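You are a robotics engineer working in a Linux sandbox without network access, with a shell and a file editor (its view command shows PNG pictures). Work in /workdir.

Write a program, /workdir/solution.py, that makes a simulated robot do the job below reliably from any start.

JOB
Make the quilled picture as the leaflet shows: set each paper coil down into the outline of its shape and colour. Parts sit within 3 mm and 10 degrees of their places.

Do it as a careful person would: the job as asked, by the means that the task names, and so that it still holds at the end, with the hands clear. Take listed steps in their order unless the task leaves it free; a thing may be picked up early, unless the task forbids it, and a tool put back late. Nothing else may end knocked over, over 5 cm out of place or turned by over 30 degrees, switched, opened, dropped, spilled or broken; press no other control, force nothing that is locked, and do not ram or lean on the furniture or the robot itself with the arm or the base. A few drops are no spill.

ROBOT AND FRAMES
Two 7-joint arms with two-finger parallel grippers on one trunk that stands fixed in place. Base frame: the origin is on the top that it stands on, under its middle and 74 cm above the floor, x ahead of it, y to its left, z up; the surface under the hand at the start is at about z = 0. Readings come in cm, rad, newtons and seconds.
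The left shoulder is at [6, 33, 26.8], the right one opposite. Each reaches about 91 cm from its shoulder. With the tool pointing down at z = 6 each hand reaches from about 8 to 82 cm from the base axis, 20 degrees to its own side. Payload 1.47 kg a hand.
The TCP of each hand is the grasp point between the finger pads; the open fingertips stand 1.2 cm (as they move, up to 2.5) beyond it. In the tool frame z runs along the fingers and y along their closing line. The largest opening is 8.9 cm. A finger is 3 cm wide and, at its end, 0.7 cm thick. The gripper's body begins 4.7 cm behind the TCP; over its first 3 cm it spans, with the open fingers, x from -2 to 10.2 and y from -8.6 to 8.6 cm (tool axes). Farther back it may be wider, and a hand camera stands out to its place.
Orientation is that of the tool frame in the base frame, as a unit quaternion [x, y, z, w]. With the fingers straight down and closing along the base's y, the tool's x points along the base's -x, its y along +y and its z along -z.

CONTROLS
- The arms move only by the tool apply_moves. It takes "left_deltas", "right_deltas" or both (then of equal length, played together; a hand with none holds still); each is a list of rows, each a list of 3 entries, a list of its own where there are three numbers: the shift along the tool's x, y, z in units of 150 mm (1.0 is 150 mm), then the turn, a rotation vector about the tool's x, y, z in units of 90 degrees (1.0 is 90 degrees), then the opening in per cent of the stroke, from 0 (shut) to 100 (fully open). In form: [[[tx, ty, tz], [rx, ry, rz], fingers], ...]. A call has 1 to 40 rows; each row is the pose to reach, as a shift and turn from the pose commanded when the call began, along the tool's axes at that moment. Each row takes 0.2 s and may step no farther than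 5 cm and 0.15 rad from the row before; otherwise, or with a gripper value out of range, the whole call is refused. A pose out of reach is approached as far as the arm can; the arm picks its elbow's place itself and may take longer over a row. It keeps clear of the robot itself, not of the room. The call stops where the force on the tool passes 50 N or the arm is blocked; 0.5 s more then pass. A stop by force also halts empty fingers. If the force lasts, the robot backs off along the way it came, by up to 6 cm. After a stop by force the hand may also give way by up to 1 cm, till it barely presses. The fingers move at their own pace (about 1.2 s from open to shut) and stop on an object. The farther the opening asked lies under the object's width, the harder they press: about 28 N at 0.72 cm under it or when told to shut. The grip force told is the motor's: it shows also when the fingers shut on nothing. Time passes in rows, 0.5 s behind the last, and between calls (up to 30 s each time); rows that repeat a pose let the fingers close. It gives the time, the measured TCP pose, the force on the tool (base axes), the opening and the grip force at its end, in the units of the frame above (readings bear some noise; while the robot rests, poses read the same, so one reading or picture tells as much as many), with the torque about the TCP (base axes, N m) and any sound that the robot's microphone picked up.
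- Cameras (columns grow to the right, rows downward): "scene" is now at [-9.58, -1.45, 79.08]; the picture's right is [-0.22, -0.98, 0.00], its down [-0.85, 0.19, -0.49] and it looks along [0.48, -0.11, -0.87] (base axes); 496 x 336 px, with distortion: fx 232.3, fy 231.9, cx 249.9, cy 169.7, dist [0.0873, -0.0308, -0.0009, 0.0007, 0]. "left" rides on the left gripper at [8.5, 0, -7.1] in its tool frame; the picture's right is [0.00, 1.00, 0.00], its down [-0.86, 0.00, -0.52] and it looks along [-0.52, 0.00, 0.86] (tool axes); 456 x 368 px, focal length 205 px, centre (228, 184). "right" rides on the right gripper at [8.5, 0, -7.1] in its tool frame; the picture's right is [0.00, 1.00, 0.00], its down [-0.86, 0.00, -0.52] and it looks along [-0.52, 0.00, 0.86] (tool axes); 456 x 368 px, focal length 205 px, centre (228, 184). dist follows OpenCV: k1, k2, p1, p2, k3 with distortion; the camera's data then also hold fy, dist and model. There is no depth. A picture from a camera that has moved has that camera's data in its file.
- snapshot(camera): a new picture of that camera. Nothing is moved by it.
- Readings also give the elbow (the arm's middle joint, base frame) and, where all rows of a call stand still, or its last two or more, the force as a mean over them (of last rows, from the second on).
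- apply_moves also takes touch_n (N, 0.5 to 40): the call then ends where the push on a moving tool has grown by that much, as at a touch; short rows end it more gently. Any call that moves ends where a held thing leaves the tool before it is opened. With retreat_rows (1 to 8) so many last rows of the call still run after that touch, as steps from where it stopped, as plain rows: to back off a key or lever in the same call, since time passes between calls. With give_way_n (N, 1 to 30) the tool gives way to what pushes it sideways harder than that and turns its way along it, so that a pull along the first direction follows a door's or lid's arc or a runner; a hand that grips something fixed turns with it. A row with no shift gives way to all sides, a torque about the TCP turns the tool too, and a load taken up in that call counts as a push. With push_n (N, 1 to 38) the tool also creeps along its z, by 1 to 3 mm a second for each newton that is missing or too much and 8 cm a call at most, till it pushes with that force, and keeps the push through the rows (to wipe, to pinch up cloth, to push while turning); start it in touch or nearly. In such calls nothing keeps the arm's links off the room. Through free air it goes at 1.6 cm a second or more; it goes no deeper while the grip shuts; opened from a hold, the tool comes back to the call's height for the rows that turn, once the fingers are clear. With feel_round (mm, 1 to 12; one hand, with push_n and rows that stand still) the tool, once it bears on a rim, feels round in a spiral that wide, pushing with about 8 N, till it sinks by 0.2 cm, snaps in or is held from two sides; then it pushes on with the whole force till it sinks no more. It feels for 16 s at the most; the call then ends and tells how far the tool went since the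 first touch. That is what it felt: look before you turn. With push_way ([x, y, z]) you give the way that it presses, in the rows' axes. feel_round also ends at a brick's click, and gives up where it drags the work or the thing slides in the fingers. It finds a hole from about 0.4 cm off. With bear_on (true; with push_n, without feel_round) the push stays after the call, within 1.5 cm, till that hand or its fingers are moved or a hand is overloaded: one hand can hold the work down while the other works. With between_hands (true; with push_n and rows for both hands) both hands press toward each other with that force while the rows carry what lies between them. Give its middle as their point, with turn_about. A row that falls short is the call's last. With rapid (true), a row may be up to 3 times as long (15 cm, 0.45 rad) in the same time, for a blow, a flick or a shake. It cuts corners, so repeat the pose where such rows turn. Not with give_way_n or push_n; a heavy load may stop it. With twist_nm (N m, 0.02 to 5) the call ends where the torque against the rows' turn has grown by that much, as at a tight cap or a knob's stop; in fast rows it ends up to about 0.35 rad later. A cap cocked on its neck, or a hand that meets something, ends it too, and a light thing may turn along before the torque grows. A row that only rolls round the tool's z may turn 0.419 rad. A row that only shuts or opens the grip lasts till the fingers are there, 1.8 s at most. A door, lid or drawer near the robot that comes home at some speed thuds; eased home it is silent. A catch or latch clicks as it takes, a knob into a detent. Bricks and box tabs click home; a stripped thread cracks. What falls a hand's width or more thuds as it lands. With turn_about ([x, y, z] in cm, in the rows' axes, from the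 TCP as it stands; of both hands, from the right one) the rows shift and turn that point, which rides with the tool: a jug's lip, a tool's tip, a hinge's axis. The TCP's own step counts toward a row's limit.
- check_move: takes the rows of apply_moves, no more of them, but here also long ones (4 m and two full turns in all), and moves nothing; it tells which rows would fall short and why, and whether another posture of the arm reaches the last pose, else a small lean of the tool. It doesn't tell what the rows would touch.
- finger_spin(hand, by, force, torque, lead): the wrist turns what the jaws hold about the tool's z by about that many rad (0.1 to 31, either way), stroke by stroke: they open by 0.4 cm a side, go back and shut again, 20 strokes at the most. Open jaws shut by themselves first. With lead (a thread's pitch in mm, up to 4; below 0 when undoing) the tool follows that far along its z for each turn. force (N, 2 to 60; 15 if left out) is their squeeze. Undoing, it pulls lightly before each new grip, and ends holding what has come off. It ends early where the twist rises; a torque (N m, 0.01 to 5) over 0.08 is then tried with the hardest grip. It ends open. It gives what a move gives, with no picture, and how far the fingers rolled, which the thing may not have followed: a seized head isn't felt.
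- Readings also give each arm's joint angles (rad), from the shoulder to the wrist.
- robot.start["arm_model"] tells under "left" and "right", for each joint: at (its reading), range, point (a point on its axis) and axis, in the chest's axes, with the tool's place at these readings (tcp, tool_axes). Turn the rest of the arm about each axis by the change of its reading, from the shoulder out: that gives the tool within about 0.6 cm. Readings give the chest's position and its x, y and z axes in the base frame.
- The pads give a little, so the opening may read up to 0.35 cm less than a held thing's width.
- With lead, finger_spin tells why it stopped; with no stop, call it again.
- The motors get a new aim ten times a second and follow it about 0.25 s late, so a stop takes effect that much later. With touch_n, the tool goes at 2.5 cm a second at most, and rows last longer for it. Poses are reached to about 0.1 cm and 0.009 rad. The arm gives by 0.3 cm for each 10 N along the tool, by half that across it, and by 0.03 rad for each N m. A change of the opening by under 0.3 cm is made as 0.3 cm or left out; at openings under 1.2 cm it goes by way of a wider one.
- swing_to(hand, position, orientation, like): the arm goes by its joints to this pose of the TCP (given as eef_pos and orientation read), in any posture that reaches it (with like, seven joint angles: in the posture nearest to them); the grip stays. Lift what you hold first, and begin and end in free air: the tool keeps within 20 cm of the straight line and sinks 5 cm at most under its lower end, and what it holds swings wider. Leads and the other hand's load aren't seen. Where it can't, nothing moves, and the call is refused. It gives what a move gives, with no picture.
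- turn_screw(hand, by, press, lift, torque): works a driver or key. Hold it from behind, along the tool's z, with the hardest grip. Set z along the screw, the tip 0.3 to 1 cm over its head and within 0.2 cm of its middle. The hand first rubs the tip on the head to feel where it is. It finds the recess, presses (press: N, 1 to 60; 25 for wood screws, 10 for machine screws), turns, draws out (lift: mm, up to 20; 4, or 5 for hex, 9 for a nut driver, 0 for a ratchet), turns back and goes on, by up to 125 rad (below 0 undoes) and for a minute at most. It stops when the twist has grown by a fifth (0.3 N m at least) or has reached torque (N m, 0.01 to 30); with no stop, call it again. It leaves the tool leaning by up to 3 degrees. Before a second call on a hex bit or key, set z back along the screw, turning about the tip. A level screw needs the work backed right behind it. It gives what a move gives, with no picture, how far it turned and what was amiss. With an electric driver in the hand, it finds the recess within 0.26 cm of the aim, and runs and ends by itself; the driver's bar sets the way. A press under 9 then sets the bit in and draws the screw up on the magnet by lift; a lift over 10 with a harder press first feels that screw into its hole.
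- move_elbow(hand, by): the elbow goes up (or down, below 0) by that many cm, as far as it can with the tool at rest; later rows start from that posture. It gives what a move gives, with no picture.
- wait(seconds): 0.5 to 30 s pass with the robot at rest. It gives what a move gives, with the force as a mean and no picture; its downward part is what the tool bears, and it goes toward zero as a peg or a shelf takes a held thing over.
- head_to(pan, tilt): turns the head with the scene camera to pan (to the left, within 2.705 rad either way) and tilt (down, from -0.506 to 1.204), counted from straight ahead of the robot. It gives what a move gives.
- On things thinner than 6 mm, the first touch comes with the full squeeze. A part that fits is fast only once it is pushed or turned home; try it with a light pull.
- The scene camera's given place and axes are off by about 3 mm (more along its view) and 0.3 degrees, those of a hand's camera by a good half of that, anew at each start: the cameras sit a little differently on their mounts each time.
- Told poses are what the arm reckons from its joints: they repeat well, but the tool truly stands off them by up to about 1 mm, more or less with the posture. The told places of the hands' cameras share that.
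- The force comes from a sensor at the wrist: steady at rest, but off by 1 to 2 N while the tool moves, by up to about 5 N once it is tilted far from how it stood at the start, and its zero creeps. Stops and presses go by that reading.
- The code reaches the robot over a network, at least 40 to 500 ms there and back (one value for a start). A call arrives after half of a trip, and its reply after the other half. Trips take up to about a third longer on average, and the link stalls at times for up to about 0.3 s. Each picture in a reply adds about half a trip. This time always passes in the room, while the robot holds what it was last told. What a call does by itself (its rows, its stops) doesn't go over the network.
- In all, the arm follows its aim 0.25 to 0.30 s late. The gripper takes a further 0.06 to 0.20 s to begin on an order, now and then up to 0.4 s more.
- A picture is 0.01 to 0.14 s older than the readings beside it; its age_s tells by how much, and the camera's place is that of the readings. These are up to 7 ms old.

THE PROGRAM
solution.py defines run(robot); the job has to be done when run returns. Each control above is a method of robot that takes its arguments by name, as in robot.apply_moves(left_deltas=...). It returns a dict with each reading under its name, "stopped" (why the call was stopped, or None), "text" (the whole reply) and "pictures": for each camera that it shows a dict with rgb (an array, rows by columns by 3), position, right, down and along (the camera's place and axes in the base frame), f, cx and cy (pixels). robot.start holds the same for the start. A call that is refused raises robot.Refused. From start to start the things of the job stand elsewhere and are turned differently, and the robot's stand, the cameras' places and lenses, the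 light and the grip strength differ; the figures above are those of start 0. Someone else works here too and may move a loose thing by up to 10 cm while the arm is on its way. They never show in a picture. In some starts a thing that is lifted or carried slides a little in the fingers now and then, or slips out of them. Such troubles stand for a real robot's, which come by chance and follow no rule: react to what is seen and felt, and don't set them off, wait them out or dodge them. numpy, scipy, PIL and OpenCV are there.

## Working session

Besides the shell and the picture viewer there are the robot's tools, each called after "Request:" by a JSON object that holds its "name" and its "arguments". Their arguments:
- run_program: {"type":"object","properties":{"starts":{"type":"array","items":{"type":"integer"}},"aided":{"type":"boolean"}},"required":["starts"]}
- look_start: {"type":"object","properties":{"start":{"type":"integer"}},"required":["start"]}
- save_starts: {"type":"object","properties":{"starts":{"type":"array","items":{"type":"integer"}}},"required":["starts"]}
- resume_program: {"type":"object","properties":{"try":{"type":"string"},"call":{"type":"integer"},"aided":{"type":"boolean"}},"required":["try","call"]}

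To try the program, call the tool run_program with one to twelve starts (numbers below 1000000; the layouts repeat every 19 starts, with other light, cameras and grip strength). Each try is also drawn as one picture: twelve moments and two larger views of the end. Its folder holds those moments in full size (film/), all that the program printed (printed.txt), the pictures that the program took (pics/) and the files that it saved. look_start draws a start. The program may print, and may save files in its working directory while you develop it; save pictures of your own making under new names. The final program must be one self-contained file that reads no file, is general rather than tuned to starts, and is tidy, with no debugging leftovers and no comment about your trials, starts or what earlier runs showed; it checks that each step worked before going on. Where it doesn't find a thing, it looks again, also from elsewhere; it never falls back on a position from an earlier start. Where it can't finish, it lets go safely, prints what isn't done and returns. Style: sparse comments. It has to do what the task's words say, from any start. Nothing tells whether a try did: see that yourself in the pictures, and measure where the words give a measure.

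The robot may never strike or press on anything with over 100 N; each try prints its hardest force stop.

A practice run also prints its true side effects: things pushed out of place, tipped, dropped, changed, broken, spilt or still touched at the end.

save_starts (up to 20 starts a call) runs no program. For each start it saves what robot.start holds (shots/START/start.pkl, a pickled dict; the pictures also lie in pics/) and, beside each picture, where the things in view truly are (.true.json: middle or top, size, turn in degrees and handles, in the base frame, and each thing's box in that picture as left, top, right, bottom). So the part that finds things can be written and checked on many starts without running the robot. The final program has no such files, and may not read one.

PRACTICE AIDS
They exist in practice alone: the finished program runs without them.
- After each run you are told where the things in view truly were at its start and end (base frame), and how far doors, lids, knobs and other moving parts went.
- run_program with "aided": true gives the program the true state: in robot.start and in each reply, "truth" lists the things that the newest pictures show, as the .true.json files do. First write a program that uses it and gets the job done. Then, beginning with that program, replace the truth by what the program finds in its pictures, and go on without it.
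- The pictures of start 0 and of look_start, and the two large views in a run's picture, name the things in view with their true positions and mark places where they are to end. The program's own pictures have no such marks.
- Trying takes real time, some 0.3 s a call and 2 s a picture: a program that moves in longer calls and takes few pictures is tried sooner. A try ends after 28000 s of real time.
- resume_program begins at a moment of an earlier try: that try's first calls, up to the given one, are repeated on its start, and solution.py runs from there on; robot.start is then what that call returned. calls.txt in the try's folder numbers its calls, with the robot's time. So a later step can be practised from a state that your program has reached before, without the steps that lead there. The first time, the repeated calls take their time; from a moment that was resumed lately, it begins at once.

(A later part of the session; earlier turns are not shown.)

```bash
cd /workdir; ls; wc -l src/*.py; cat build.py; cat src/a_kit.py src/b_vision.py
```

```text
ba.pkl
ba.py
base.py
build.py
c.sh
c1.pkl
c2.pkl
cal0.pkl
dev.py
dev_tail.py
devlog.py
exp1.py
exp2.py
exp3.py
exp4.py
exp5.py
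exp6.py
exp7.py
exp8.py
exp9.py
explore1.py
explore2.py
explore3.py
explore4.py
explore5.py
f.sh
geo.py
holds.pkl
hover.pkl
inout.pkl
kin.py
lib.py
lifted.pkl
mkres.py
moves.pkl
nog.pkl
pics
runs
scene19.pkl
shots
slid.pkl
solution.py
src
src_011
src_013
src_014
src_021
src_022
src_023
src_024
src_025
src_026
src_027
src_v1
start0
sub.py
t1.py
t10.py
t11.py
t12.py
t13.py
t14.py
t15.py
t16.py
t17.py
t18.py
t19.py
t2.py
t20.py
t21.py
t22.py
t23.py
t24.py
t25.py
t26.py
t27.py
t28.py
t29.py
t3.py
t30.py
t31.py
t32.py
t33.py
t34.py
t35.py
t36.py
t37.py
t38.py
t39.py
t4.py
t40.py
t41.py
t42.py
t43.py
t44.py
t45.py
t46.py
t47.py
t48.py
t49.py
t5.py
t50.py
t51.py
t52.py
t53.py
t54.py
t55.py
t56.py
t57.py
t58.py
t6.py
t60.py
t61.py
t62.py
t63.py
t64.py
t65.py
t66.py
t67.py
t68.py
t69.py
t7.py
t70.py
t71.py
t72.py
t73.py
t74.py
t75.py
t76.py
t77.py
t78.py
t79.py
t8.py
t80.py
t81.py
t82.py
t83.py
t84.py
t9.py
tr.sh
tt.py
v
  177 src/a_kit.py
  417 src/b_vision.py
  173 src/c_spot.py
  189 src/d_table.py
  260 src/e_hand.py
  229 src/f_plan.py
  431 src/g_job.py
 1876 total
import sys,glob
s=''.join(open(f).read().rstrip('\n')+'\n\n\n' for f in sorted(glob.glob('/workdir/src/[a-z]_*.py'))).rstrip('\n')+'\n'
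for f in sys.argv[1:]: s+='\n\n'+open(f).read()
open('/workdir/solution.py','w').write(s); compile(s,'solution.py','exec'); print(len(s.splitlines()),'lines')
"""Makes the quilled picture: each coil is picked up, lined up by the hand camera and set into its outline.

Lengths are in cm and angles in rad. Poses are 4 x 4 matrices in the base frame unless named otherwise.
"""
import contextlib
import copy
import itertools
import math
from collections import Counter, namedtuple
from functools import lru_cache

import cv2
import numpy as np
from scipy.spatial.transform import Rotation

# ---------------------------------------------------------------- the kit

Kind = namedtuple('Kind', 'form length width tint')
KINDS = {
    'brown': Kind('round', 2.28, 2.28, (0.457, 0.31, 0.233)),
    'orange': Kind('petal', 4.2, 2.0, (0.59, 0.289, 0.121)),
    'yellow': Kind('petal', 4.2, 2.0, (0.493, 0.40, 0.107)),
    'green': Kind('leaf', 4.2, 1.8, (0.26, 0.497, 0.243)),
    'purple': Kind('oval', 3.36, 1.28, (0.31, 0.215, 0.475)),
    'blue': Kind('wing', 3.35, 2.1, (0.16, 0.275, 0.565)),
    'pink': Kind('wing', 2.55, 1.6, (0.453, 0.224, 0.323)),
    'red': Kind('round', 1.68, 1.68, (0.625, 0.18, 0.195)),
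}
LEAFLET_STEPS = (('brown',), ('orange',), ('yellow',), ('green',), ('purple',), ('pink', 'blue'), ('red',))

# Outlines in the board's frame: colour, centre of the widest part, and direction away from the point (degrees).
OUTLINES = [('brown', -4.8, 2.0, 0.0)] + [
    (('orange', 'yellow')[k % 2], -4.8 + 5.05 * math.cos(math.radians(22.5 + 45 * k)),
     2.0 + 5.05 * math.sin(math.radians(22.5 + 45 * k)), 22.5 + 45 * k) for k in range(8)] + [
    ('green', -7.7, -6.6, -15.0), ('green', -1.7, -6.6, 15.0), ('purple', 6.6, 4.0, 75.0),
    ('blue', 3.907, 6.507, 137.2), ('blue', 10.186, 4.825, 12.8), ('pink', 3.628, 2.747, -157.2),
    ('pink', 8.548, 1.429, -52.8), ('red', 4.0, -4.0, 0.0), ('red', 7.3, -3.2, 0.0), ('red', 10.0, -5.4, 0.0)]

COIL_HEIGHT = 1.6
BOARD_SIZE, FRAME_WIDTH = (26.8, 20.8), 1.455
CANVAS_Z, RIM_Z, FRAME_Z = 2.1, 2.7, 2.62
RIM_OFFSET, RIM_HALF = 0.165, 0.115
TRAY_SIZE, TRAY_RIM_WIDTH = (29.8, 79.0), 0.7
MAT_Z, TRAY_RIM_Z = 0.5, 1.5
GREY, CANVAS, RIM = (0.333, 0.333, 0.333), (0.344, 0.338, 0.318), (0.43, 0.355, 0.215)
FRAME, WOOD, SHADED_BROWN = (0.44, 0.313, 0.247), (0.395, 0.343, 0.262), (0.52, 0.302, 0.178)


# ---------------------------------------------------------------- geometry

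def wrap(angle):
    return (angle + math.pi) % (2 * math.pi) - math.pi


def unit(v):
    v = np.asarray(v, float)
    return v / (np.linalg.norm(v, axis=-1, keepdims=True) + 1e-9)


def rigid(shift=(0, 0, 0), turn=(0, 0, 0)):
    T = np.eye(4)
    T[:3, :3] = cv2.Rodrigues(np.array(turn, float))[0]
    T[:3, 3] = shift
    return T


TURNED_OVER = rigid(turn=(math.pi, 0, 0))


def flat(x, y, z, yaw):
    return rigid((x, y, z), (0, 0, yaw))


def raised(T, height):
    return rigid((0, 0, height)) @ T


def inverse(T):
    return np.linalg.inv(T)


def carry(T, points):
    return np.asarray(points, float) @ T[:3, :3].T + T[:3, 3]


def twist(T):
    return np.r_[T[:3, 3], Rotation.from_matrix(T[:3, :3]).as_rotvec()]


def heading(T):
    return math.atan2(T[1, 0], T[0, 0])


def lean(T):
    return math.acos(min(1.0, abs(T[2, 2])))


def apart(A, B):
    return float(np.linalg.norm(A[:2, 3] - B[:2, 3]))


def at_height(points, z):
    return np.c_[points[:, :2], np.full(len(points), z)]


def box(x0, x1, y0, y1, z0, z1):
    return np.array([(x, y, z) for z in (z0, z1) for x, y in ((x0, y0), (x1, y0), (x1, y1), (x0, y1))], float)


@lru_cache(maxsize=None)
def contour(colour, grow=0.0, count=0):
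    """Points and normals round a coil's shape, about the centre of its widest part: corners, or evenly spaced."""
    form, length, width, _ = KINDS[colour]
    t = np.linspace(0, 1, 401)
    if form == 'leaf':
        x = length * (t - 0.5)
        radius = (length ** 2 + width ** 2) / (4 * width)
        side = np.c_[x, np.sqrt(radius ** 2 - x ** 2) - radius + width / 2]
    elif form in ('petal', 'wing'):
        r, reach = width / 2, length - width / 2
        tangent = np.array([-r / reach, math.sqrt(1 - (r / reach) ** 2)])
        bulge = 0.28 * t * (1 - t) * (form == 'petal')
        side = np.vstack([r * np.c_[np.cos(np.pi * t), np.sin(np.pi * t)],
                          np.outer(1 - t, [-reach, 0]) + np.outer(r * t + bulge, tangent)])
    else:
        side = np.c_[length / 2 * np.cos(np.pi * t), width / 2 * np.sin(np.pi * t)]
    shape = np.vstack([side, side * [1, -1]])
    a = np.linspace(0, 2 * np.pi, 720 if count else 72, endpoint=False)
    normals = np.c_[np.cos(a), np.sin(a)]
    points = shape[(normals @ shape.T).argmax(1)] + grow * normals
    if count:
        ring = np.c_[points, normals][np.r_[:len(a), 0]]
        arc = np.r_[0, np.cumsum(np.linalg.norm(np.diff(ring[:, :2], axis=0), axis=1) + 1e-9)]
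        ring = np.stack([np.interp((np.arange(count) + 0.5) * arc[-1] / count, arc, c) for c in ring.T], 1)
        points, normals = ring[:, :2], unit(ring[:, 2:])
    return at_height(points, 0), at_height(normals, 0)


@lru_cache(maxsize=None)
def prism(colour):
    ring = contour(colour)[0]
    return np.vstack([at_height(ring, -COIL_HEIGHT / 2), at_height(ring, COIL_HEIGHT / 2)])


def seat(index):
    """Pose of a coil that sits in its outline, in the board's frame."""
    _, x, y, degrees = OUTLINES[index]
    return flat(x, y, CANVAS_Z + COIL_HEIGHT / 2, math.radians(degrees))


@lru_cache(maxsize=None)
def rim_lines():
    """Points along the middle of every rim's top, with their normals, in the board's frame."""
    points, normals = [], []
    for index, (colour, *_) in enumerate(OUTLINES):
        ring, out = contour(colour, RIM_OFFSET, int(8 + 8 * KINDS[colour].length))
        points.append(at_height(carry(seat(index), ring), RIM_Z))
        normals.append(out @ seat(index)[:3, :3].T)
    return np.vstack(points), np.vstack(normals)


CAMERA_MOUNT = rigid((8.51, 0, -7.035), (-0.4262, -0.4262, 1.5285))


def fingertip(opening):
    """How far the fingertips stand beyond the TCP."""
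    return 2.48 - 1.28 * (max(opening - 1, 0) / 7.87) ** 2.8


def finger_boxes(opening):
    """The pads, the thicker roots and the links of both fingers, in the tool frame."""
    tip, half = fingertip(opening), opening / 2
    sizes = ((1.5, 0.0, 0.7, 0.0, 3.8), (1.5, 0.4, 1.3, 1.5, 4.0), (1.8, 0.0, 2.6, 3.2, 6.0), (1.8, 0.0, 6.0, 5.0, 8.0))
    return [box(-x, x, side * (half + y0), side * (half + y1), tip - z0, tip - z1)
            for x, y0, y1, z0, z1 in sizes for side in (1, -1)]


# ---------------------------------------------------------------- pictures

def camera_pose(picture):
    axes = np.array([picture['right'], picture['down'], picture['along']], float).T
    T = rigid(picture['position'])
    T[:3, :3] = Rotation.from_matrix(axes).as_matrix()
    return T


class View:
    """A pinhole picture in units of the mat's colour, with the camera's pose and, on a hand, the tool's."""

    def __init__(self, picture, white, correction=np.eye(4), opening=None):
        rgb = np.asarray(picture['rgb'])
        self.f = float(picture['f'])
        self.centre = np.array([picture['cx'] - 0.5, picture['cy'] - 0.5])
        if picture.get('dist') is not None:
            lens = np.array([[self.f, 0, self.centre[0]], [0, picture.get('fy', self.f), self.centre[1]], [0, 0, 1]])
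            ideal = lens.copy()
            ideal[1, 1] = self.f
            rgb = cv2.undistort(rgb, lens, np.array(picture['dist'], float), None, ideal)
        self.raw = rgb.astype(np.float32)
        self.image = self.raw / np.float32(white)
        self.told = camera_pose(picture)
        self.camera = self.told @ correction
        self.tool = None
        self.fits = {}
        self.hand = np.zeros(rgb.shape[:2], np.uint8)
        if opening is not None:
            self.tool = self.told @ inverse(CAMERA_MOUNT)
            self.hand[330:] = 1
            self.paint(self.hand, [carry(self.tool, b) for b in finger_boxes(opening)])

    def from_tool(self):
        """The same picture with everything counted in the tool's frame."""
        view = copy.copy(self)
        view.camera, view.tool = inverse(self.tool) @ self.camera, np.eye(4)
        return view

    def project(self, points, camera=None):
        camera = self.camera if camera is None else camera
        q = (points - camera[:3, 3]) @ camera[:3, :3]
        return self.centre + self.f * q[..., :2] / np.maximum(q[..., 2:], 0.5)

    def ground(self, pixels, z):
        rays = np.c_[(np.reshape(pixels, (-1, 2)) - self.centre) / self.f, np.ones(np.size(pixels) // 2)]
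        rays = rays @ self.camera[:3, :3].T
        return self.camera[:3, 3] + rays * ((z - self.camera[2, 3]) / np.minimum(rays[:, 2:], -0.02))

    def sample(self, pixels, image=None):
        image = self.image if image is None else image
        grid = pixels.reshape(-1, pixels.shape[-2], 2).astype(np.float32)
        values = cv2.remap(image, grid, None, cv2.INTER_LINEAR, borderMode=cv2.BORDER_REPLICATE)
        return values.reshape(pixels.shape[:-1] + image.shape[2:])

    def paint(self, mask, solids, origin=(0, 0)):
        for solid in solids:
            pixels = np.clip(self.project(solid) - origin, -2000, 2000)
            cv2.fillConvexPoly(mask, cv2.convexHull(np.round(pixels * 16).astype(np.int32)), 1, shift=4)
        return mask

    def cover(self, solids=(), margin=2):
        """Mask of what the hand and the given solids hide."""
        mask = self.paint(self.hand.copy(), solids)
        return cv2.dilate(mask, np.ones((2 * margin + 1,) * 2, np.uint8))

    def clear(self, pixels, mask, border=4):
        rows, cols = mask.shape
        u, v = np.round(np.clip(pixels, -1, 1e4)).astype(int).T
        inside = (u >= border) & (u < cols - border) & (v >= border) & (v < rows - border)
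        return inside & (mask[v.clip(0, rows - 1), u.clip(0, cols - 1)] == 0)

    def top_view(self, frame, half, cell, z):
        """The plane z seen from above; columns run along the frame's x and rows along its y."""
        xs, ys = (np.arange(-round(h / cell), round(h / cell) + 1) * cell for h in half)
        grid = np.stack(np.broadcast_arrays(xs[None], ys[:, None], z), -1)
        pixels = self.project(carry(frame, grid))
        seen = self.clear(pixels.reshape(-1, 2), self.hand, 1).reshape(grid.shape[:2])
        return self.sample(pixels), seen

    def evidence(self, colour):
        """For each pixel, from -1 to 1, whether it has this coil colour rather than another colour of the scene."""
        if not self.fits:
            smooth = cv2.GaussianBlur(self.image, (0, 0), 0.6)
            tints = {name: kind.tint for name, kind in KINDS.items()} | dict(enumerate((GREY, CANVAS, WOOD, RIM)))
            self.fits.update({name: likeness(smooth, tint, 0.05, 0.012) for name, tint in tints.items()})
            shaded = likeness(smooth, SHADED_BROWN, 0.05, 0.012) * np.clip((0.9 - smooth.sum(-1)) / 0.3, 0, 1)
            self.fits['brown'] = np.maximum(self.fits['brown'], shaded)
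        own, rival = self.fits[colour], np.max([fit for name, fit in self.fits.items() if name != colour], 0)
        return (own - rival) / (own + rival + 0.02)


def likeness(colours, tint, spread, noise=0.025):
    """Near 1 where a colour is the tint in any light; very dark colours fit every tint."""
    along = colours @ unit(tint).astype(np.float32)
    off = np.maximum((colours ** 2).sum(-1) - along ** 2, 0)
    return np.exp(-0.5 * off / (spread * np.abs(along) + noise) ** 2)


def robust_fit(residuals, sigmas, start=None, steps=4):
    """Least squares over pixel residuals with outliers weighted down and the parameters tied to zero by sigmas."""
    sigmas = np.asarray(sigmas, float)
    x = np.zeros(len(sigmas)) if start is None else start.copy()
    for step in range(steps):
        r = residuals(x)
        J = np.stack([(residuals(x + 1e-4 * e) - r) / 1e-4 for e in np.eye(len(x))], 1)
        scale = max(0.45, 1.5 * np.median(np.abs(r)))
        w = 1 / (1 + (r / scale) ** 2) / max(1.0, scale)
        x -= np.linalg.solve(J.T @ (J * w[:, None]) + np.diag(sigmas ** -2), J.T @ (w * r) + x / sigmas ** 2)
    return x


def peak(scores, offsets):
    rows = np.arange(len(scores))
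    k = scores.argmax(1).clip(1, len(offsets) - 2)
    before, best, after = scores[rows, k - 1], scores[rows, k], scores[rows, k + 1]
    fraction = np.clip(0.5 * (before - after) / np.minimum(before - 2 * best + after, -1e-9), -1, 1)
    return offsets[k] + fraction * (offsets[1] - offsets[0]), best


# ---------------------------------------------------------------- board and tray

CANVAS_GLARE = 1.35  # pixels by which the bright canvas shows beyond its edge


def opponent(image):
    total = image.sum(-1) + 0.1
    return np.stack([(image[..., 0] - image[..., 1]) / total, (image[..., 1] - image[..., 2]) / total,
                     0.15 * np.log(total)], -1).astype(np.float32)


@lru_cache(maxsize=None)
def board_pattern(cell):
    half = np.array(BOARD_SIZE) / 2
    size = int(round(np.hypot(*half) / 0.05))
    image = np.zeros((2 * size + 1, 2 * size + 1, 3), np.float32)

    def fill(points, tint, level):
        cv2.fillConvexPoly(image, np.round(points[:, :2] / 0.05 + size).astype(np.int32), [c * level for c in tint])
    for inset, tint, level in ((0, FRAME, 1.1), (FRAME_WIDTH, CANVAS, 3.4)):
        x, y = half - inset
        fill(box(-x, x, -y, y, 0, 0)[:4], tint, level)
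    for index, (colour, *_) in enumerate(OUTLINES):
        fill(carry(seat(index), contour(colour, 0.3)[0]), RIM, 2.0)
        fill(carry(seat(index), contour(colour)[0]), KINDS[colour].tint, 1.7)
    return cv2.GaussianBlur(image, (0, 0), 0.7 * cell / 0.05), size


def search_board(view, around, reach, cell, yaws):
    """The board's pose that best matches its whole pattern, and the match from 0 to 1."""
    pattern, size = board_pattern(cell)
    nx, ny = (int(s / 2 / cell) for s in BOARD_SIZE)
    grid = np.stack(np.meshgrid(np.arange(-nx, nx + 1), np.arange(-ny, ny + 1)), -1) * cell / 0.05 + size
    template = opponent(cv2.remap(pattern, grid.astype(np.float32), None, cv2.INTER_LINEAR))
    best = (flat(around[0], around[1], 0, 0), -1.0)
    for yaw in yaws:
        frame = flat(around[0], around[1], 0, yaw)
        top, seen = view.top_view(frame, (nx * cell + reach, ny * cell + reach), cell, RIM_Z - 0.2)
        if not seen.any():
            continue
        top = opponent(top)
        top[~seen] = top[seen].mean(0)
        scores = cv2.matchTemplate(top, template, cv2.TM_CCOEFF_NORMED)
        _, score, _, place = cv2.minMaxLoc(scores)
        if score > best[1]:
            x, y = (np.array(place) - (np.array(scores.shape[::-1]) - 1) / 2) * cell
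            best = (frame @ rigid((x, y, 0)), score)
    return best


def fan(board, degrees, step):
    return heading(board) + np.radians(np.arange(-degrees, degrees + 0.1, step))


def track_board(view, board):
    """The board's pose in a close picture, sought near its last known one and, failing that, farther afield."""
    found, match = search_board(view, board[:2, 3], 2.5, 0.15, fan(board, 3, 1))
    if match < 0.6:
        rough, _ = search_board(view, board[:2, 3], 13, 0.3, fan(board, 45, 3))
        found, _ = max((found, match), search_board(view, rough[:2, 3], 1.0, 0.15, fan(rough, 3, 1)), key=lambda f: f[1])
    return found


def canvas_white(view, board):
    """The picture's value of a neutral grey, judged from the bare canvas."""
    spots = [(x, y, CANVAS_Z) for x in np.arange(1.8, 11, 0.5) for y in (-0.6, -1.1, -1.6)]
    spots += [(x, y, CANVAS_Z) for x in (1.4, 1.9) for y in np.arange(-8, 8, 0.5)]
    pixels = view.project(carry(board, spots))
    pixels = pixels[view.clear(pixels, view.hand)]
    if len(pixels) < 10:
        return None
    values = view.sample(pixels, view.raw)
    lit = values[(values.sum(1) >= np.percentile(values.sum(1), 30)) & (values.max(1) < 250)]
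    return np.median(lit if len(lit) > 5 else values, 0) / (3.5 * np.array(CANVAS))


def rim_matches(view, board, mask, reach):
    """Where the rims' tops show near their expected places: model points, pixels, normals and the count looked for."""
    points, normals = rim_lines()
    pixels, across = image_normals(view, board, points, normals)
    half = np.abs(((view.project(carry(board, points + RIM_HALF * normals)) - pixels) * across).sum(1))
    keep = view.clear(pixels, mask, 8) & (half > 0.95)
    points, pixels, across, half = points[keep], pixels[keep], across[keep], half[keep, None]
    if not len(points):
        return points, pixels, across, 0
    offsets = np.arange(-reach, reach + 0.01, 0.25)

    def colours(shift):
        return view.sample(pixels[:, None] + across[:, None] * (offsets + shift)[..., None])
    middle, left, right = colours(0 * half), colours(-half - 0.8), colours(half + 0.8)
    steps = np.linalg.norm(colours(0.8 - half) - left, axis=-1) * np.linalg.norm(colours(half - 0.8) - right, axis=-1)
    brighter = middle.sum(-1) > np.minimum(left.sum(-1), right.sum(-1))
    shift, score = peak(np.sqrt(steps) * likeness(middle, RIM, 0.06) * brighter, offsets)
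    found = score > 0.04
    return points[found], (pixels + across * shift[:, None])[found], across[found], len(points)


def step_middle(view, pixels, normals, shift):
    """Refines the shifts to where the colour is half way from one side of an edge to the other."""
    window = np.arange(-2.5, 2.51, 0.5)
    for _ in range(2):
        profile = view.sample(pixels[:, None] + normals[:, None] * (shift[:, None] + window)[..., None])
        inner, outer = profile[:, :3].mean(1), profile[:, -3:].mean(1)
        share = ((profile - outer[:, None]) * (inner - outer)[:, None]).sum(-1)
        share /= ((inner - outer) ** 2).sum(-1)[:, None] + 1e-6
        shift = shift + np.clip(share[:, 2:-2].clip(0, 1).sum(1) * 0.5 - 1.75, -0.7, 0.7)
    return shift


def both_sides(view, pixels, normals, reach):
    """Shifts along the normals, and for each of them the colours just before and just behind."""
    offsets = np.arange(-reach - 2.5, reach + 2.51, 0.5)
    profile = view.sample(pixels[:, None] + normals[:, None] * offsets[:, None])
    n = len(offsets) - 10
    return (offsets[5:-5], *(sum(profile[:, k:k + n] for k in ks) / 3 for ks in ((1, 2, 3), (7, 8, 9))))


def rectangle(size, step):
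    """Points along the sides of a rectangle about the origin, and their outward normals."""
    x, y = np.array(size) / 2
    sides = [((s * x, t, 0), (s, 0, 0)) for s in (1, -1) for t in np.arange(step - y, y - step / 2, step)]
    sides += [((t, s * y, 0), (0, s, 0)) for s in (1, -1) for t in np.arange(step - x, x - step / 2, step)]
    return np.array(sides).transpose(1, 0, 2)


def image_normals(view, T, points, normals):
    """The pixels of points on level edges, and the directions square to those edges in the picture."""
    pixels = view.project(carry(T, points))
    along = unit(view.project(carry(T, points + 0.01 * np.cross((0, 0, 1), normals))) - pixels)
    return pixels, np.c_[-along[:, 1], along[:, 0]]


def frame_matches(view, board, mask, reach):
    """Where the canvas shows to end at the frame: model points, pixels, normals and the count looked for."""
    points, normals = rectangle(np.subtract(BOARD_SIZE, 2 * FRAME_WIDTH), 0.4)
    wall_hidden = ((carry(inverse(board), view.camera[:3, 3]) - points) * normals).sum(1) > 0
    points[:, 2] = np.where(wall_hidden, FRAME_Z, CANVAS_Z)
    pixels, across = image_normals(view, board, points, normals)
    pixels = pixels + CANVAS_GLARE * across
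    keep = view.clear(pixels - 3 * across, mask, 8) & view.clear(pixels + 3 * across, mask, 8)
    points, pixels, across = points[keep], pixels[keep], across[keep]
    if not len(points):
        return points, pixels, across, 0
    offsets, inner, outer = both_sides(view, pixels, across, reach)
    shift, score = peak(np.log((inner[..., 2] + 0.03) / (outer[..., 2] + 0.03)) * likeness(inner, CANVAS, 0.1), offsets)
    pixels = pixels + across * (step_middle(view, pixels, across, shift)[:, None] - CANVAS_GLARE)
    found = score > 0.3
    return points[found], pixels[found], across[found], len(points)


def misfit(view, T, match, camera=None):
    points, pixels, normals = match[:3]
    return ((view.project(carry(T, points), camera) - pixels) * normals).sum(1)


def board_matches(view, board, mask, reach):
    rims, frame = rim_matches(view, board, mask, reach), frame_matches(view, board, mask, reach)
    return [np.vstack(pair) for pair in zip(rims[:3], frame[:3])], rims, frame


def fit_board(view, guess, mask):
    """Refines the board's pose in one picture; gives None unless both its rims and its frame agree with that."""
    x = np.zeros(6)
    for reach in (5, 2.5, 1.5):
        match, *parts = board_matches(view, guess @ rigid(x[:3], x[3:]), mask, reach)
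        if len(match[0]) < 40:
            return None
        x = robust_fit(lambda x: misfit(view, guess @ rigid(x[:3], x[3:]), match), (1, 1, 0.08, 0.003, 0.003, 0.1), x)
    board = guess @ rigid(x[:3], x[3:])
    agreeing = [(np.abs(misfit(view, board, part)) < 0.6).sum() for part in parts]
    return board if all(count + 4 >= 0.28 * part[3] for count, part in zip(agreeing, parts)) else None


def level(board):
    return flat(board[0, 3], board[1, 3], 0, heading(board))


def fit_mount(views, boards):
    """The error of a hand camera's told pose, from pictures of the board taken at several turns of the wrist."""
    matches = [board_matches(v, b, v.cover((), 3), 1.5)[0] for v, b in zip(views, boards)]
    start = level(boards[0])

    def residuals(x):
        board, correction = start @ flat(x[6], x[7], 0, x[8]), rigid(x[:3], x[3:6])
        return np.concatenate([misfit(v, board, m, v.told @ correction) for v, m in zip(views, matches)])
    x = robust_fit(residuals, (0.2, 0.2, 0.2, 0.002, 0.001, 0.001, 2, 2, 0.1), steps=10)
    return rigid(x[:3], x[3:6]), start @ flat(x[6], x[7], 0, x[8])


def greyness(image):
    return likeness(image, GREY, 0.05) - likeness(image, WOOD, 0.07)


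def search_tray(view, board):
    cell, reach = 0.3, 14.0
    nx, ny = (int(s / 2 / cell) for s in TRAY_SIZE)
    template = np.full((2 * ny + 17, 2 * nx + 17), -1, np.float32)
    template[8:-8, 8:-8] = 0
    template[9:-9, 9:-9] = 1
    template[17:-17, 17:-17] = 0
    best = (None, -np.inf)
    for yaw in np.radians(np.arange(-20, 20.1, 1)):
        frame = flat(board[0, 3], board[1, 3], 0, yaw)
        top, seen = view.top_view(frame, ((nx + 8) * cell + reach, (ny + 8) * cell + reach), cell, 1.0)
        scores = cv2.matchTemplate((greyness(top) * seen).astype(np.float32), template, cv2.TM_CCORR)
        _, score, _, place = cv2.minMaxLoc(scores)
        if score > best[1]:
            x, y = (np.array(place) - (np.array(scores.shape[::-1]) - 1) / 2) * cell
            best = (frame @ rigid((x, y, 0)), score)
    return best[0]


def fit_tray(views, guess):
    """Refines the tray's pose on the line where the grey mat meets its wooden rim."""
    points, normals = rectangle(TRAY_SIZE, 1.0)
    offsets = np.arange(-1.6, 1.61, 0.05)
    rows = []
    for view in views:
        eye = carry(inverse(guess), view.camera[:3, 3])
        line = points.copy()
        line[:, 2] = np.where(((eye - points) * normals).sum(1) > 0, TRAY_RIM_Z, MAT_Z)
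        pixels = view.project(carry(guess, line[:, None] + normals[:, None] * offsets[:, None]))
        keep = view.clear(pixels[:, 0], view.hand) & view.clear(pixels[:, -1], view.hand)
        keep &= np.linalg.norm(pixels[:, 0] - pixels[:, -1], axis=1) > 12
        if keep.any():
            grey = greyness(view.sample(pixels[keep]))
            step = np.r_[np.ones(8), 0, -np.ones(8)][None] / 8
            shift, score = peak(cv2.filter2D(grey, -1, step)[:, 8:-8], offsets[8:-8])
            rows.append(np.c_[(line[keep] + normals[keep] * shift[:, None]), line[keep], normals[keep]][score > 0.7])
    rows = np.vstack(rows) if rows else np.zeros((0, 9))
    if len(rows) < 20:
        return guess
    x = robust_fit(lambda x: 5 * ((carry(flat(x[0], x[1], 0, x[2]), rows[:, 3:6]) - rows[:, :3]) * rows[:, 6:]).sum(1),
                   (0.5, 0.5, 0.01), steps=8)
    return guess @ flat(x[0], x[1], 0, x[2])


# ---------------------------------------------------------------- coils

def silhouette(view, colour, T):
    """Model points along the edge of a coil's image, with their pixels and outward normals."""
    corners = prism(colour)
    pixels = view.project(carry(T, corners))
    ring = cv2.convexHull(pixels.astype(np.float32), returnPoints=False)[:, 0]
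    ring = np.r_[ring, ring[0]]
    sides = np.diff(pixels[ring], axis=0)
    arc = np.r_[0, np.cumsum(np.linalg.norm(sides, axis=1))]
    count = int(np.clip(arc[-1] / 1.5, 16, 160))
    stations = (np.arange(count) + 0.5) * arc[-1] / count
    points = np.stack([np.interp(stations, arc, c) for c in corners[ring].T], 1)
    sides = unit(sides[np.searchsorted(arc, stations).clip(1, len(sides)) - 1])
    return points, view.project(carry(T, points)), np.c_[sides[:, 1], -sides[:, 0]]


def edge_matches(view, colour, T, mask, reach):
    """Where the coil's edge shows near its expected place: model points, pixels, normals and the count looked for."""
    points, pixels, normals = silhouette(view, colour, T)
    keep = view.clear(pixels, mask)
    points, pixels, normals = points[keep], pixels[keep], normals[keep]
    if not len(points):
        return points, pixels, normals, 0
    offsets, inner, outer = both_sides(view, pixels, normals, reach)
    tint = KINDS[colour].tint
    contrast = np.linalg.norm(inner - outer, axis=-1) / (np.linalg.norm(inner + outer, axis=-1) + 0.15)
    score = np.sqrt(contrast) * likeness(inner, tint, 0.09) * (1 - 0.85 * likeness(outer, tint, 0.06))
    shift, best = peak(score, offsets)
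    pixels = pixels + normals * step_middle(view, pixels, normals, shift)[:, None]
    found = best > 0.12
    return points[found], pixels[found], normals[found], len(points)


LEVEL = (1, 1, 0.01, 1e-4, 1e-4, 0.5)
FREE = (1, 1, 1, 0.5, 0.5, 0.5)


def nudged(T, x):
    """A pose shifted by x[:3] and turned about its own origin by x[3:6], both along the outer axes."""
    return rigid(T[:3, 3] + x[:3], x[3:6]) @ rigid(-T[:3, 3]) @ T


def fit_coil(views, colour, guess, sigmas, solids=(), reaches=(5, 3, 1.5, 1.5)):
    """Refines a coil's pose on its edge in the pictures; also gives the share of the visible edge that agrees."""
    masks = [view.cover(solids) for view in views]
    sigmas, x = np.r_[sigmas, 0.08], np.zeros(7)
    if KINDS[colour].form == 'round' and lean(guess) < 0.1:
        sigmas[5] = 1e-4

    def residuals(x):
        return np.concatenate([misfit(v, nudged(guess, x), m) + x[6] for v, m in zip(views, matches)])
    for reach in reaches:
        matches = [edge_matches(v, colour, nudged(guess, x), m, reach) for v, m in zip(views, masks)]
        if sum(len(m[0]) for m in matches) < 10:
            return guess, 0.0
        x = robust_fit(residuals, sigmas, x, 3)
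    return nudged(guess, x), (np.abs(residuals(x)) < 0.8).sum() / sum(m[3] for m in matches)
```

```bash
cd /workdir; cat src/c_spot.py src/d_table.py
```

```text
def resting_poses(colour, lying):
    """The ways in which a coil can rest on a level surface at z = 0."""
    form, length, width, _ = KINDS[colour]
    pointed = form in ('petal', 'wing')
    if lying:
        slope = math.asin(width / (2 * length - width)) if pointed else 0.0
        rest = rigid((0, 0, width / 2), (0, -slope, 0)) @ rigid(turn=(np.pi / 2, 0, 0))
    else:
        rest = rigid((0, 0, COIL_HEIGHT / 2))
    span = 360 if pointed else 1 if form == 'round' and not lying else 180
    return [flat(0, 0, 0, math.radians(degrees)) @ rest for degrees in range(0, span, 15)]


def match_shape(view, colour, evidence, foot, poses):
    """Slides the coil's image in each pose over the evidence round a foot point; gives the pose that covers most."""
    centre = view.project(foot + (0, 0, COIL_HEIGHT / 2))
    scale = view.f / max(3.0, (foot - view.camera[:3, 3]) @ view.camera[:3, 2])
    half = int(scale * (0.5 * KINDS[colour].length + 1.3)) + 2
    slack = int(scale * 1.6) + 2
    corner = np.round(centre).astype(int) - half
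    size = 2 * (half + slack) + 1
    patch = cv2.warpAffine(evidence, np.float32([[1, 0, slack - corner[0]], [0, 1, slack - corner[1]]]), (size, size))
    best = (None, -np.inf)
    for pose in poses:
        T = rigid(foot - np.r_[carry(pose, prism(colour).mean(0))[:2], 0]) @ pose
        template = view.paint(np.zeros((2 * half + 1,) * 2, np.float32), [carry(T, prism(colour))], corner)
        _, score, _, place = cv2.minMaxLoc(cv2.matchTemplate(patch, template, cv2.TM_CCORR))
        if score > best[1]:
            T[:3, 3] = view.ground(view.project(T[:3, 3]) + np.array(place) - slack, T[2, 3])[0]
            best = (T, score)
    return best[0]


def coverage(view, colour, T, evidence, hidden):
    """Share of a coil's image that is in sight, and how much more its colour shows inside that image than round it."""
    inside = view.paint(np.zeros(hidden.shape, np.uint8), [carry(T, prism(colour))])
    area = cv2.contourArea(cv2.convexHull(view.project(carry(T, prism(colour))).astype(np.float32)))
    kernel = np.ones((3, 3), np.uint8)
    ring = (cv2.dilate(inside, kernel, iterations=4) > cv2.dilate(inside, kernel)) & (hidden == 0)
    core = (cv2.erode(inside, kernel) > 0) & (hidden == 0)
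    if core.sum() < 4 or ring.sum() < 4:
        return 0.0, 0.0
    seen = min(1.0, (inside > hidden).sum() / area)
    return seen, float((evidence[core] > -0.3).mean() - (evidence[ring] > 0.4).mean())


def spot_coils(view, colour, hidden, floor):
    """Poses and scores of this colour's coils; floor gives the surface's height at a place, or None if none can lie there."""
    evidence = np.where(hidden > 0, 0, view.evidence(colour)).astype(np.float32)
    blobs = cv2.morphologyEx((evidence > 0.35).astype(np.uint8), cv2.MORPH_OPEN, np.ones((2, 2), np.uint8))
    count, _, stats, centres = cv2.connectedComponentsWithStats(blobs)
    found, taken = [], np.zeros_like(hidden)
    for k in sorted(range(1, count), key=lambda k: -stats[k, cv2.CC_STAT_AREA])[:12]:
        foot = view.ground(centres[k], MAT_Z + COIL_HEIGHT / 2)[0]
        distance = np.linalg.norm(foot - view.camera[:3, 3])
        area = stats[k, cv2.CC_STAT_AREA] * (distance / view.f) ** 2
        if floor(foot) is None or taken[tuple(np.round(centres[k][::-1]).astype(int))] or not 0.7 < area < 40:
            continue
        z = floor(foot)
        foot = view.ground(centres[k], z + COIL_HEIGHT / 2)[0] - (0, 0, COIL_HEIGHT / 2)
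        best = (None, 0.0)
        for lying in (False, True) if distance < 25 else (False,):
            T = match_shape(view, colour, evidence, foot, resting_poses(colour, lying))
            agree = 0.7
            if distance < 45:
                T, agree = fit_coil([view], colour, T, LEVEL, reaches=(3, 1.5, 1.5))
            seen, contrast = coverage(view, colour, T, evidence, hidden)
            score = min(seen / 0.6, 1.0) * contrast * (0.5 + 0.5 * agree) - 0.05 * lying
            if score > best[1]:
                best = (T, score)
            if score > 0.9:
                break
        if best[1] > 0.45:
            found.append(best)
            view.paint(taken, [carry(best[0], prism(colour))])
    return found


def overlap(views, maps, solid):
    """The evidence summed over a solid's image in all the views."""
    total = 0.0
    for view, evidence in zip(views, maps):
        pixels = view.project(solid)
        (u0, v0), (u1, v1) = np.clip([pixels.min(0), pixels.max(0) + 2], 0, evidence.shape[::-1]).astype(int)
        if u1 > u0 and v1 > v0:
            patch = evidence[v0:v1, u0:u1]
            total += float((view.paint(np.zeros_like(patch), [solid], (u0, v0)) * patch).sum())
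    return total


def hull_centre(views, maps, around):
    """The middle of the space that shows the colour in most of the views, near a point; or None."""
    def votes(places, size):
        return sum(view.sample(view.project(places), cv2.blur(evidence, (size, size))) for view, evidence in zip(views, maps))
    steps = np.arange(-12, 12.1, 0.3)
    places = np.stack(np.meshgrid(around[0] + steps, around[1] + steps, np.arange(0.8, 5.5, 0.4)), -1)
    rough = votes(places, 13)
    if rough.max() < 0.1 * len(views):
        return None
    centre = places[np.unravel_index(rough.argmax(), rough.shape)]
    for reach in (2.6, 2.4):
        places = centre + np.stack(np.meshgrid(*[np.arange(-reach, reach + 0.01, 0.2)] * 3), -1)
        fine = votes(places, 3)
        centre = places[fine >= fine.max() - 0.6].mean(0)
    return centre


def likely_poses(views, maps, colour, around, floor):
    """Poses, tilted in any way, whose images best cover the evidence in several views; each with how well, up to 1."""
    maps = [np.pad(evidence[1:-1, 1:-1], 1) for evidence in maps]
    centre = hull_centre(views, maps, around)
    ground = None if centre is None else floor(centre)
    if ground is None:
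        return
    middle = contour(colour, 0.0, 40)[0].mean(0) * 0.7
    scale = sum(np.linalg.norm(centre - view.camera[:3, 3]) ** -2 * view.f ** 2 for view in views)
    random = np.random.default_rng(0)

    def merit(T):
        solid = carry(T, prism(colour) - middle)
        return overlap(views, maps, solid) / scale - max(0.0, ground - solid[:, 2].min())

    def climb(T, count, reach):
        best = merit(T)
        for size in np.geomspace(reach, reach / 3, count):
            trial = nudged(T, size * random.normal(size=6) * (random.random(6) < 0.6))
            best, T = max((best, T), (merit(trial), trial), key=lambda option: option[0])
        return T
    yaws = np.radians(np.arange(0, 1 if KINDS[colour].form == 'round' else 360, 22.5))
    for tilt in np.radians([0, 30, 60, 90]):
        poses = [flat(*centre, spin) @ rigid(turn=(tilt, 0, 0)) @ flat(0, 0, 0, yaw - spin)
                 for spin in np.radians(np.arange(0, 360 if tilt else 1, 22.5)) for yaw in yaws]
        for keep, count, reach in ((24, 50, 0.22), (6, 120, 0.15), (2, 160, 0.07)):
            poses = [climb(T, count, reach) for T in sorted(poses, key=merit)[-keep:]]
        for T in poses:
            T = T @ rigid(-middle, (0 if T[2, 2] > 0 else np.pi, 0, 0))
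            solid = carry(T, prism(colour))
            yield T, overlap(views, maps, solid) / max(1.0, overlap(views, [np.ones_like(m) for m in maps], solid))


def grain(view, T, half, cell):
    """The fine lines on the top face of a coil in this pose, evened out against the light."""
    top, _ = view.top_view(T, half, cell, COIL_HEIGHT / 2)
    shade = np.log(top.sum(-1) + 0.08)
    lines = cv2.GaussianBlur(shade, (0, 0), 0.0275 / cell) - cv2.GaussianBlur(shade, (0, 0), 0.055 / cell)
    return (lines / np.sqrt(cv2.GaussianBlur(lines ** 2, (0, 0), 0.2 / cell) + 0.01 ** 2)).astype(np.float32)


def shifted(before, after, colour, T):
    """Whether a held coil's top shows moved or tipped from one picture to the next."""
    cell, half = 0.05, np.array(KINDS[colour][1:3]) / 2
    ring = contour(colour, -0.05)[0][:, :2]
    middle = (ring.min(0) + ring.max(0)) / 2
    sample = grain(before, T @ rigid((*middle, 0)), half, cell)
    ring = (ring - middle) / cell + (np.array(sample.shape[::-1]) - 1) / 2
    face = cv2.fillConvexPoly(np.zeros_like(sample), np.round(ring).astype(np.int32), 1)

    def match(pitch):
        field = grain(after, nudged(T, (0, 0, 0, 0, pitch, 0)) @ rigid((*middle, 0)), half + 0.8, cell)
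        energy = cv2.matchTemplate(field ** 2, face, cv2.TM_CCORR) * (sample ** 2 * face).sum()
        return cv2.matchTemplate(field, sample * face, cv2.TM_CCORR) / np.sqrt(np.maximum(energy, 1e-6))
    scores = match(0.0)
    shift = cell * (np.unravel_index(scores.argmax(), scores.shape) - (np.array(scores.shape) - 1) / 2)
    tipped = max(match(pitch).max() for pitch in (-0.12, -0.06, 0.06, 0.12)) > scores.max() + 0.09
    return tipped or np.abs(shift).max() > 0.07 or scores.max() < 0.3


def mirrored(view, T, sample):
    """Whether the spiral on a coil's top face winds the other way than in a sample of the grain round its eye."""
    field = grain(view, T, (0.85, 0.65), 0.02)
    same, other = (max(cv2.matchTemplate(field, np.rot90(image, k).copy(), cv2.TM_CCOEFF_NORMED).max() for k in (0, 2))
                   for image in (sample, sample[::-1]))
    return other > same + 0.06
# ---------------------------------------------------------------- what lies where

KINDRED = (('brown', 'orange', 'red', 'pink'), ('purple', 'blue'))


class Coil:
    def __init__(self, colour, pose, distance=0.0, score=1.0):
        self.colour, self.pose, self.distance, self.score = colour, pose, distance, score
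        self.examined, self.failed, self.view = False, [], None
        self.top = None  # about where its right side faces, while it is being turned back over

    def doubt(self):
        self.examined, self.distance, self.score = False, 0.0, 0.1

    @property
    def lying(self):
        return lean(self.pose) > 0.8

    @property
    def oriented(self):
        return self.pose if self.top is None or self.pose[:3, 2] @ self.top > 0 else self.pose @ TURNED_OVER

    @property
    def solid(self):
        return carry(self.pose, prism(self.colour))


class Obstacle:
    """An upright convex block round some points."""

    def __init__(self, points, owner=None):
        ring = cv2.convexHull(points[:, :2].astype(np.float32))[:, 0].astype(float)
        ring = cv2.approxPolyDP(ring.astype(np.float32), 0.02, True)[:, 0].astype(float)
        sides = unit(np.roll(ring, -1, 0) - ring)
        self.normals = np.c_[sides[:, 1], -sides[:, 0]]
        self.offsets = (self.normals * ring).sum(1)
        self.top, self.owner = points[:, 2].max(), owner

    def gap(self, points):
        """Least clearance of the points; heights are known better than places, so they count double."""
        beside = (points[:, :2] @ self.normals.T - self.offsets).max(1)
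        return float(np.maximum(beside, 2 * (points[:, 2] - self.top)).min())


def border(size, width, z0, z1):
    x, y = np.array(size) / 2
    return [box(-x, -x + width, -y, y, z0, z1), box(x - width, x, -y, y, z0, z1),
            box(-x, x, -y, -y + width, z0, z1), box(-x, x, y - width, y, z0, z1)]


class Table:
    def __init__(self, board, tray):
        self.board, self.tray = board, tray
        self.coils, self.filled = [], set()

    def empty_outlines(self, colour):
        return [i for i, outline in enumerate(OUTLINES) if outline[0] == colour and i not in self.filled]

    def missing(self):
        """Colours of which fewer loose coils are known than there are empty outlines."""
        return [colour for colour in KINDS if len(self.empty_outlines(colour)) > sum(c.colour == colour for c in self.coils)]

    def seated(self):
        return [Coil(OUTLINES[i][0], self.board @ seat(i)) for i in self.filled]

    def solids(self, but=None):
        return [coil.solid for coil in self.seated() + self.coils if coil is not but]

    def screen(self, view, held):
        """Mask of what hides the board's rims and frame."""
        ends = [(carry(coil.pose, contour(coil.colour)[0]), coil.pose[2, 3] + COIL_HEIGHT / 2) for coil in self.seated()]
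        tops = [np.vstack([at_height(ring, RIM_Z), at_height(ring, z)]) for ring, z in ends]
        return np.maximum(view.cover([coil.solid for coil in self.coils] + held, 3), view.cover(tops, 1))

    def on_board(self, point, margin=0.0):
        return bool((np.abs(carry(inverse(self.board), point)[:2]) < np.array(BOARD_SIZE) / 2 + margin).all())

    def in_tray(self, point, margin=0.0):
        return bool((np.abs(carry(inverse(self.tray), point)[:2]) < np.array(TRAY_SIZE) / 2 + margin).all())

    def floor(self, point):
        if self.overhang(np.array([[point[0], point[1], 0.0]])) > 0 or point[0] < -5 or not self.in_tray(point, 30):
            return None
        return CANVAS_Z if self.on_board(point) else MAT_Z if self.in_tray(point, 0.3) else 0.0

    def overhang(self, points):
        """How far the points reach into the space kept for the leaflet, which leans back behind the tray, or the wall."""
        x, y, z = carry(inverse(self.tray), points).T
        limit = np.minimum(TRAY_SIZE[0] / 2 + 2.4 + 0.47 * z + 2 * np.maximum(np.abs(y) - 30, 0), 32)
        return float((x - limit).max())

    def obstacles(self):
        x, y = np.array(BOARD_SIZE) / 2
        outer = np.array(TRAY_SIZE) + 2 * TRAY_RIM_WIDTH
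        blocks = [Obstacle(carry(self.board, box(-x, x, -y, y, 0, RIM_Z))), Obstacle(box(-200, 200, -200, 200, -1, 0)),
                  Obstacle(carry(self.tray, box(-outer[0] / 2, outer[0] / 2, -outer[1] / 2, outer[1] / 2, 0, MAT_Z)))]
        blocks += [Obstacle(carry(self.tray, b)) for b in border(outer, TRAY_RIM_WIDTH, 0, TRAY_RIM_Z)]
        return blocks + [Obstacle(coil.solid, coil) for coil in self.seated() + self.coils]

    def hollow(self, index, grow):
        ring = carry(self.board @ seat(index), contour(OUTLINES[index][0], grow)[0])
        return np.vstack([at_height(ring, CANVAS_Z), at_height(ring, RIM_Z)])

    def hollows(self, colour, grow):
        """Empty outlines whose floor may be taken for this colour."""
        kin = next((group for group in KINDRED if colour in group), [colour])
        return [self.hollow(i, grow) for other in kin for i in self.empty_outlines(other)]

    def lookalikes(self, colour):
        """Seated coils, and the frame, if they have about this colour."""
        parts = [coil.solid for coil in self.seated() if coil.colour == colour]
        if colour in ('brown', 'orange', 'red'):
            parts += [carry(self.board, b) for b in border(np.add(BOARD_SIZE, 0.2), FRAME_WIDTH + 0.2, MAT_Z, RIM_Z + 0.1)]
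        return parts

    def update(self, view, held=()):
        """Takes the loose coils of a picture into the list, and strikes those whose place it shows to be bare."""
        eye = view.camera[:3, 3]
        for colour in KINDS:
            if not self.empty_outlines(colour):
                self.coils = [coil for coil in self.coils if coil.colour != colour]
                continue
            known = [coil.solid for coil in self.seated() + [coil for coil in self.coils if coil.examined]]
            alike = self.lookalikes(colour) + self.hollows(colour, 0.3) + list(held)
            hidden = view.cover(alike + known, 1)
            unseen = [coil for coil in self.coils if coil.colour == colour and not coil.examined]
            for pose, score in spot_coils(view, colour, hidden, self.floor):
                distance = float(np.linalg.norm(pose[:3, 3] - eye))
                coil = min(unseen, key=lambda coil: apart(coil.pose, pose), default=None)
                if coil is None or apart(coil.pose, pose) > 2.5:
                    self.coils.append(Coil(colour, pose, distance, score))
                    continue
                unseen.remove(coil)
                coil.view = view
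                better = distance / score ** 2 < 1.3 * coil.distance / coil.score ** 2
                if better or apart(coil.pose, pose) > 0.05 * distance / score:
                    coil.pose, coil.distance, coil.score = pose, distance, score
            for coil in unseen:
                if np.linalg.norm(coil.pose[:3, 3] - eye) < max(22.0, coil.distance):
                    others = view.cover(alike + self.solids(coil), 1)
                    seen, contrast = coverage(view, colour, coil.pose, view.evidence(colour), others)
                    if seen > 0.6 and contrast < 0.3:
                        self.coils.remove(coil)

    def doubtful(self, coil):
        """Whether a close look has shown the coil other than standing plainly beside the board."""
        odd = coil.score < 0.68 or lean(coil.pose) > 0.1 or self.on_board(coil.pose[:3, 3])
        return odd and not coil.examined and coil.distance < 25

    def locate(self, views, colour, around):
        """Lists a coil that lies near a point, however it has come to rest; gives it, or None."""
        earlier = [coil for coil in self.coils
                   if coil.colour == colour and apart(coil.pose, rigid(around)) < (12 if self.doubtful(coil) else 2.0)]
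        self.coils = [coil for coil in self.coils if coil not in earlier]
        alike = self.lookalikes(colour) + [coil.solid for coil in self.coils if coil.colour == colour]
        maps = []
        for view in views:
            evidence = view.evidence(colour).astype(np.float32)
            evidence = np.where(view.cover(self.solids(), 0) > 0, np.maximum(evidence, 0), evidence)
            evidence = np.where(view.cover(self.hollows(colour, 0.05), 1) > 0, np.minimum(evidence, 0.3 * evidence), evidence)
            maps.append(np.where(view.cover(alike, 1) > 0, 0, evidence))
        fits = [(*fit_coil(views, colour, pose, FREE, alike, reaches=(2, 1.5, 1.5)), cover)
                for pose, cover in likely_poses(views, maps, colour, around, self.floor) if cover > 0.1]
        rests = {index: self.board @ seat(index) for index in self.empty_outlines(colour)}
        fits = fits or [(rest, 0.5, 0.5) for index, rest in rests.items() if self.standing(index, views) > 0.4
                        and all(apart(coil.pose, rest) > 1.0 for coil in self.coils)]
        if not fits:
            return None
        pose, agree, _ = max(fits, key=lambda fit: fit[1] + fit[2])
        for rest in rests.values():
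            if apart(rest, pose) < 0.5 and pose[2, 3] < rest[2, 3] + 0.5:
                pose = rest
        coil = Coil(colour, pose, 0.0, agree)
        coil.examined, coil.failed = True, sum((old.failed for old in earlier), [])
        coil.top = earlier[0].top if earlier else None
        self.coils.append(coil)
        return coil

    def standing(self, index, views):
        """How much of what would stand up out of an outline shows its coil's colour, from 0 to 1; undecided if it is hidden."""
        colour, rest = OUTLINES[index][0], self.board @ seat(index)
        others = [coil.solid for coil in self.seated() + self.coils if apart(coil.pose, rest) > 0.1]
        shown = np.concatenate([view.evidence(colour)[
            view.paint(np.zeros_like(view.hand), [carry(rest, prism(colour))])
            > view.cover(others + [self.hollow(index, 0.0)], 1)] for view in views])
        return (shown > 0.2).mean() if len(shown) > 40 else 0.25

    def vacant(self, index, views):
        return self.standing(index, views) < 0.08
```

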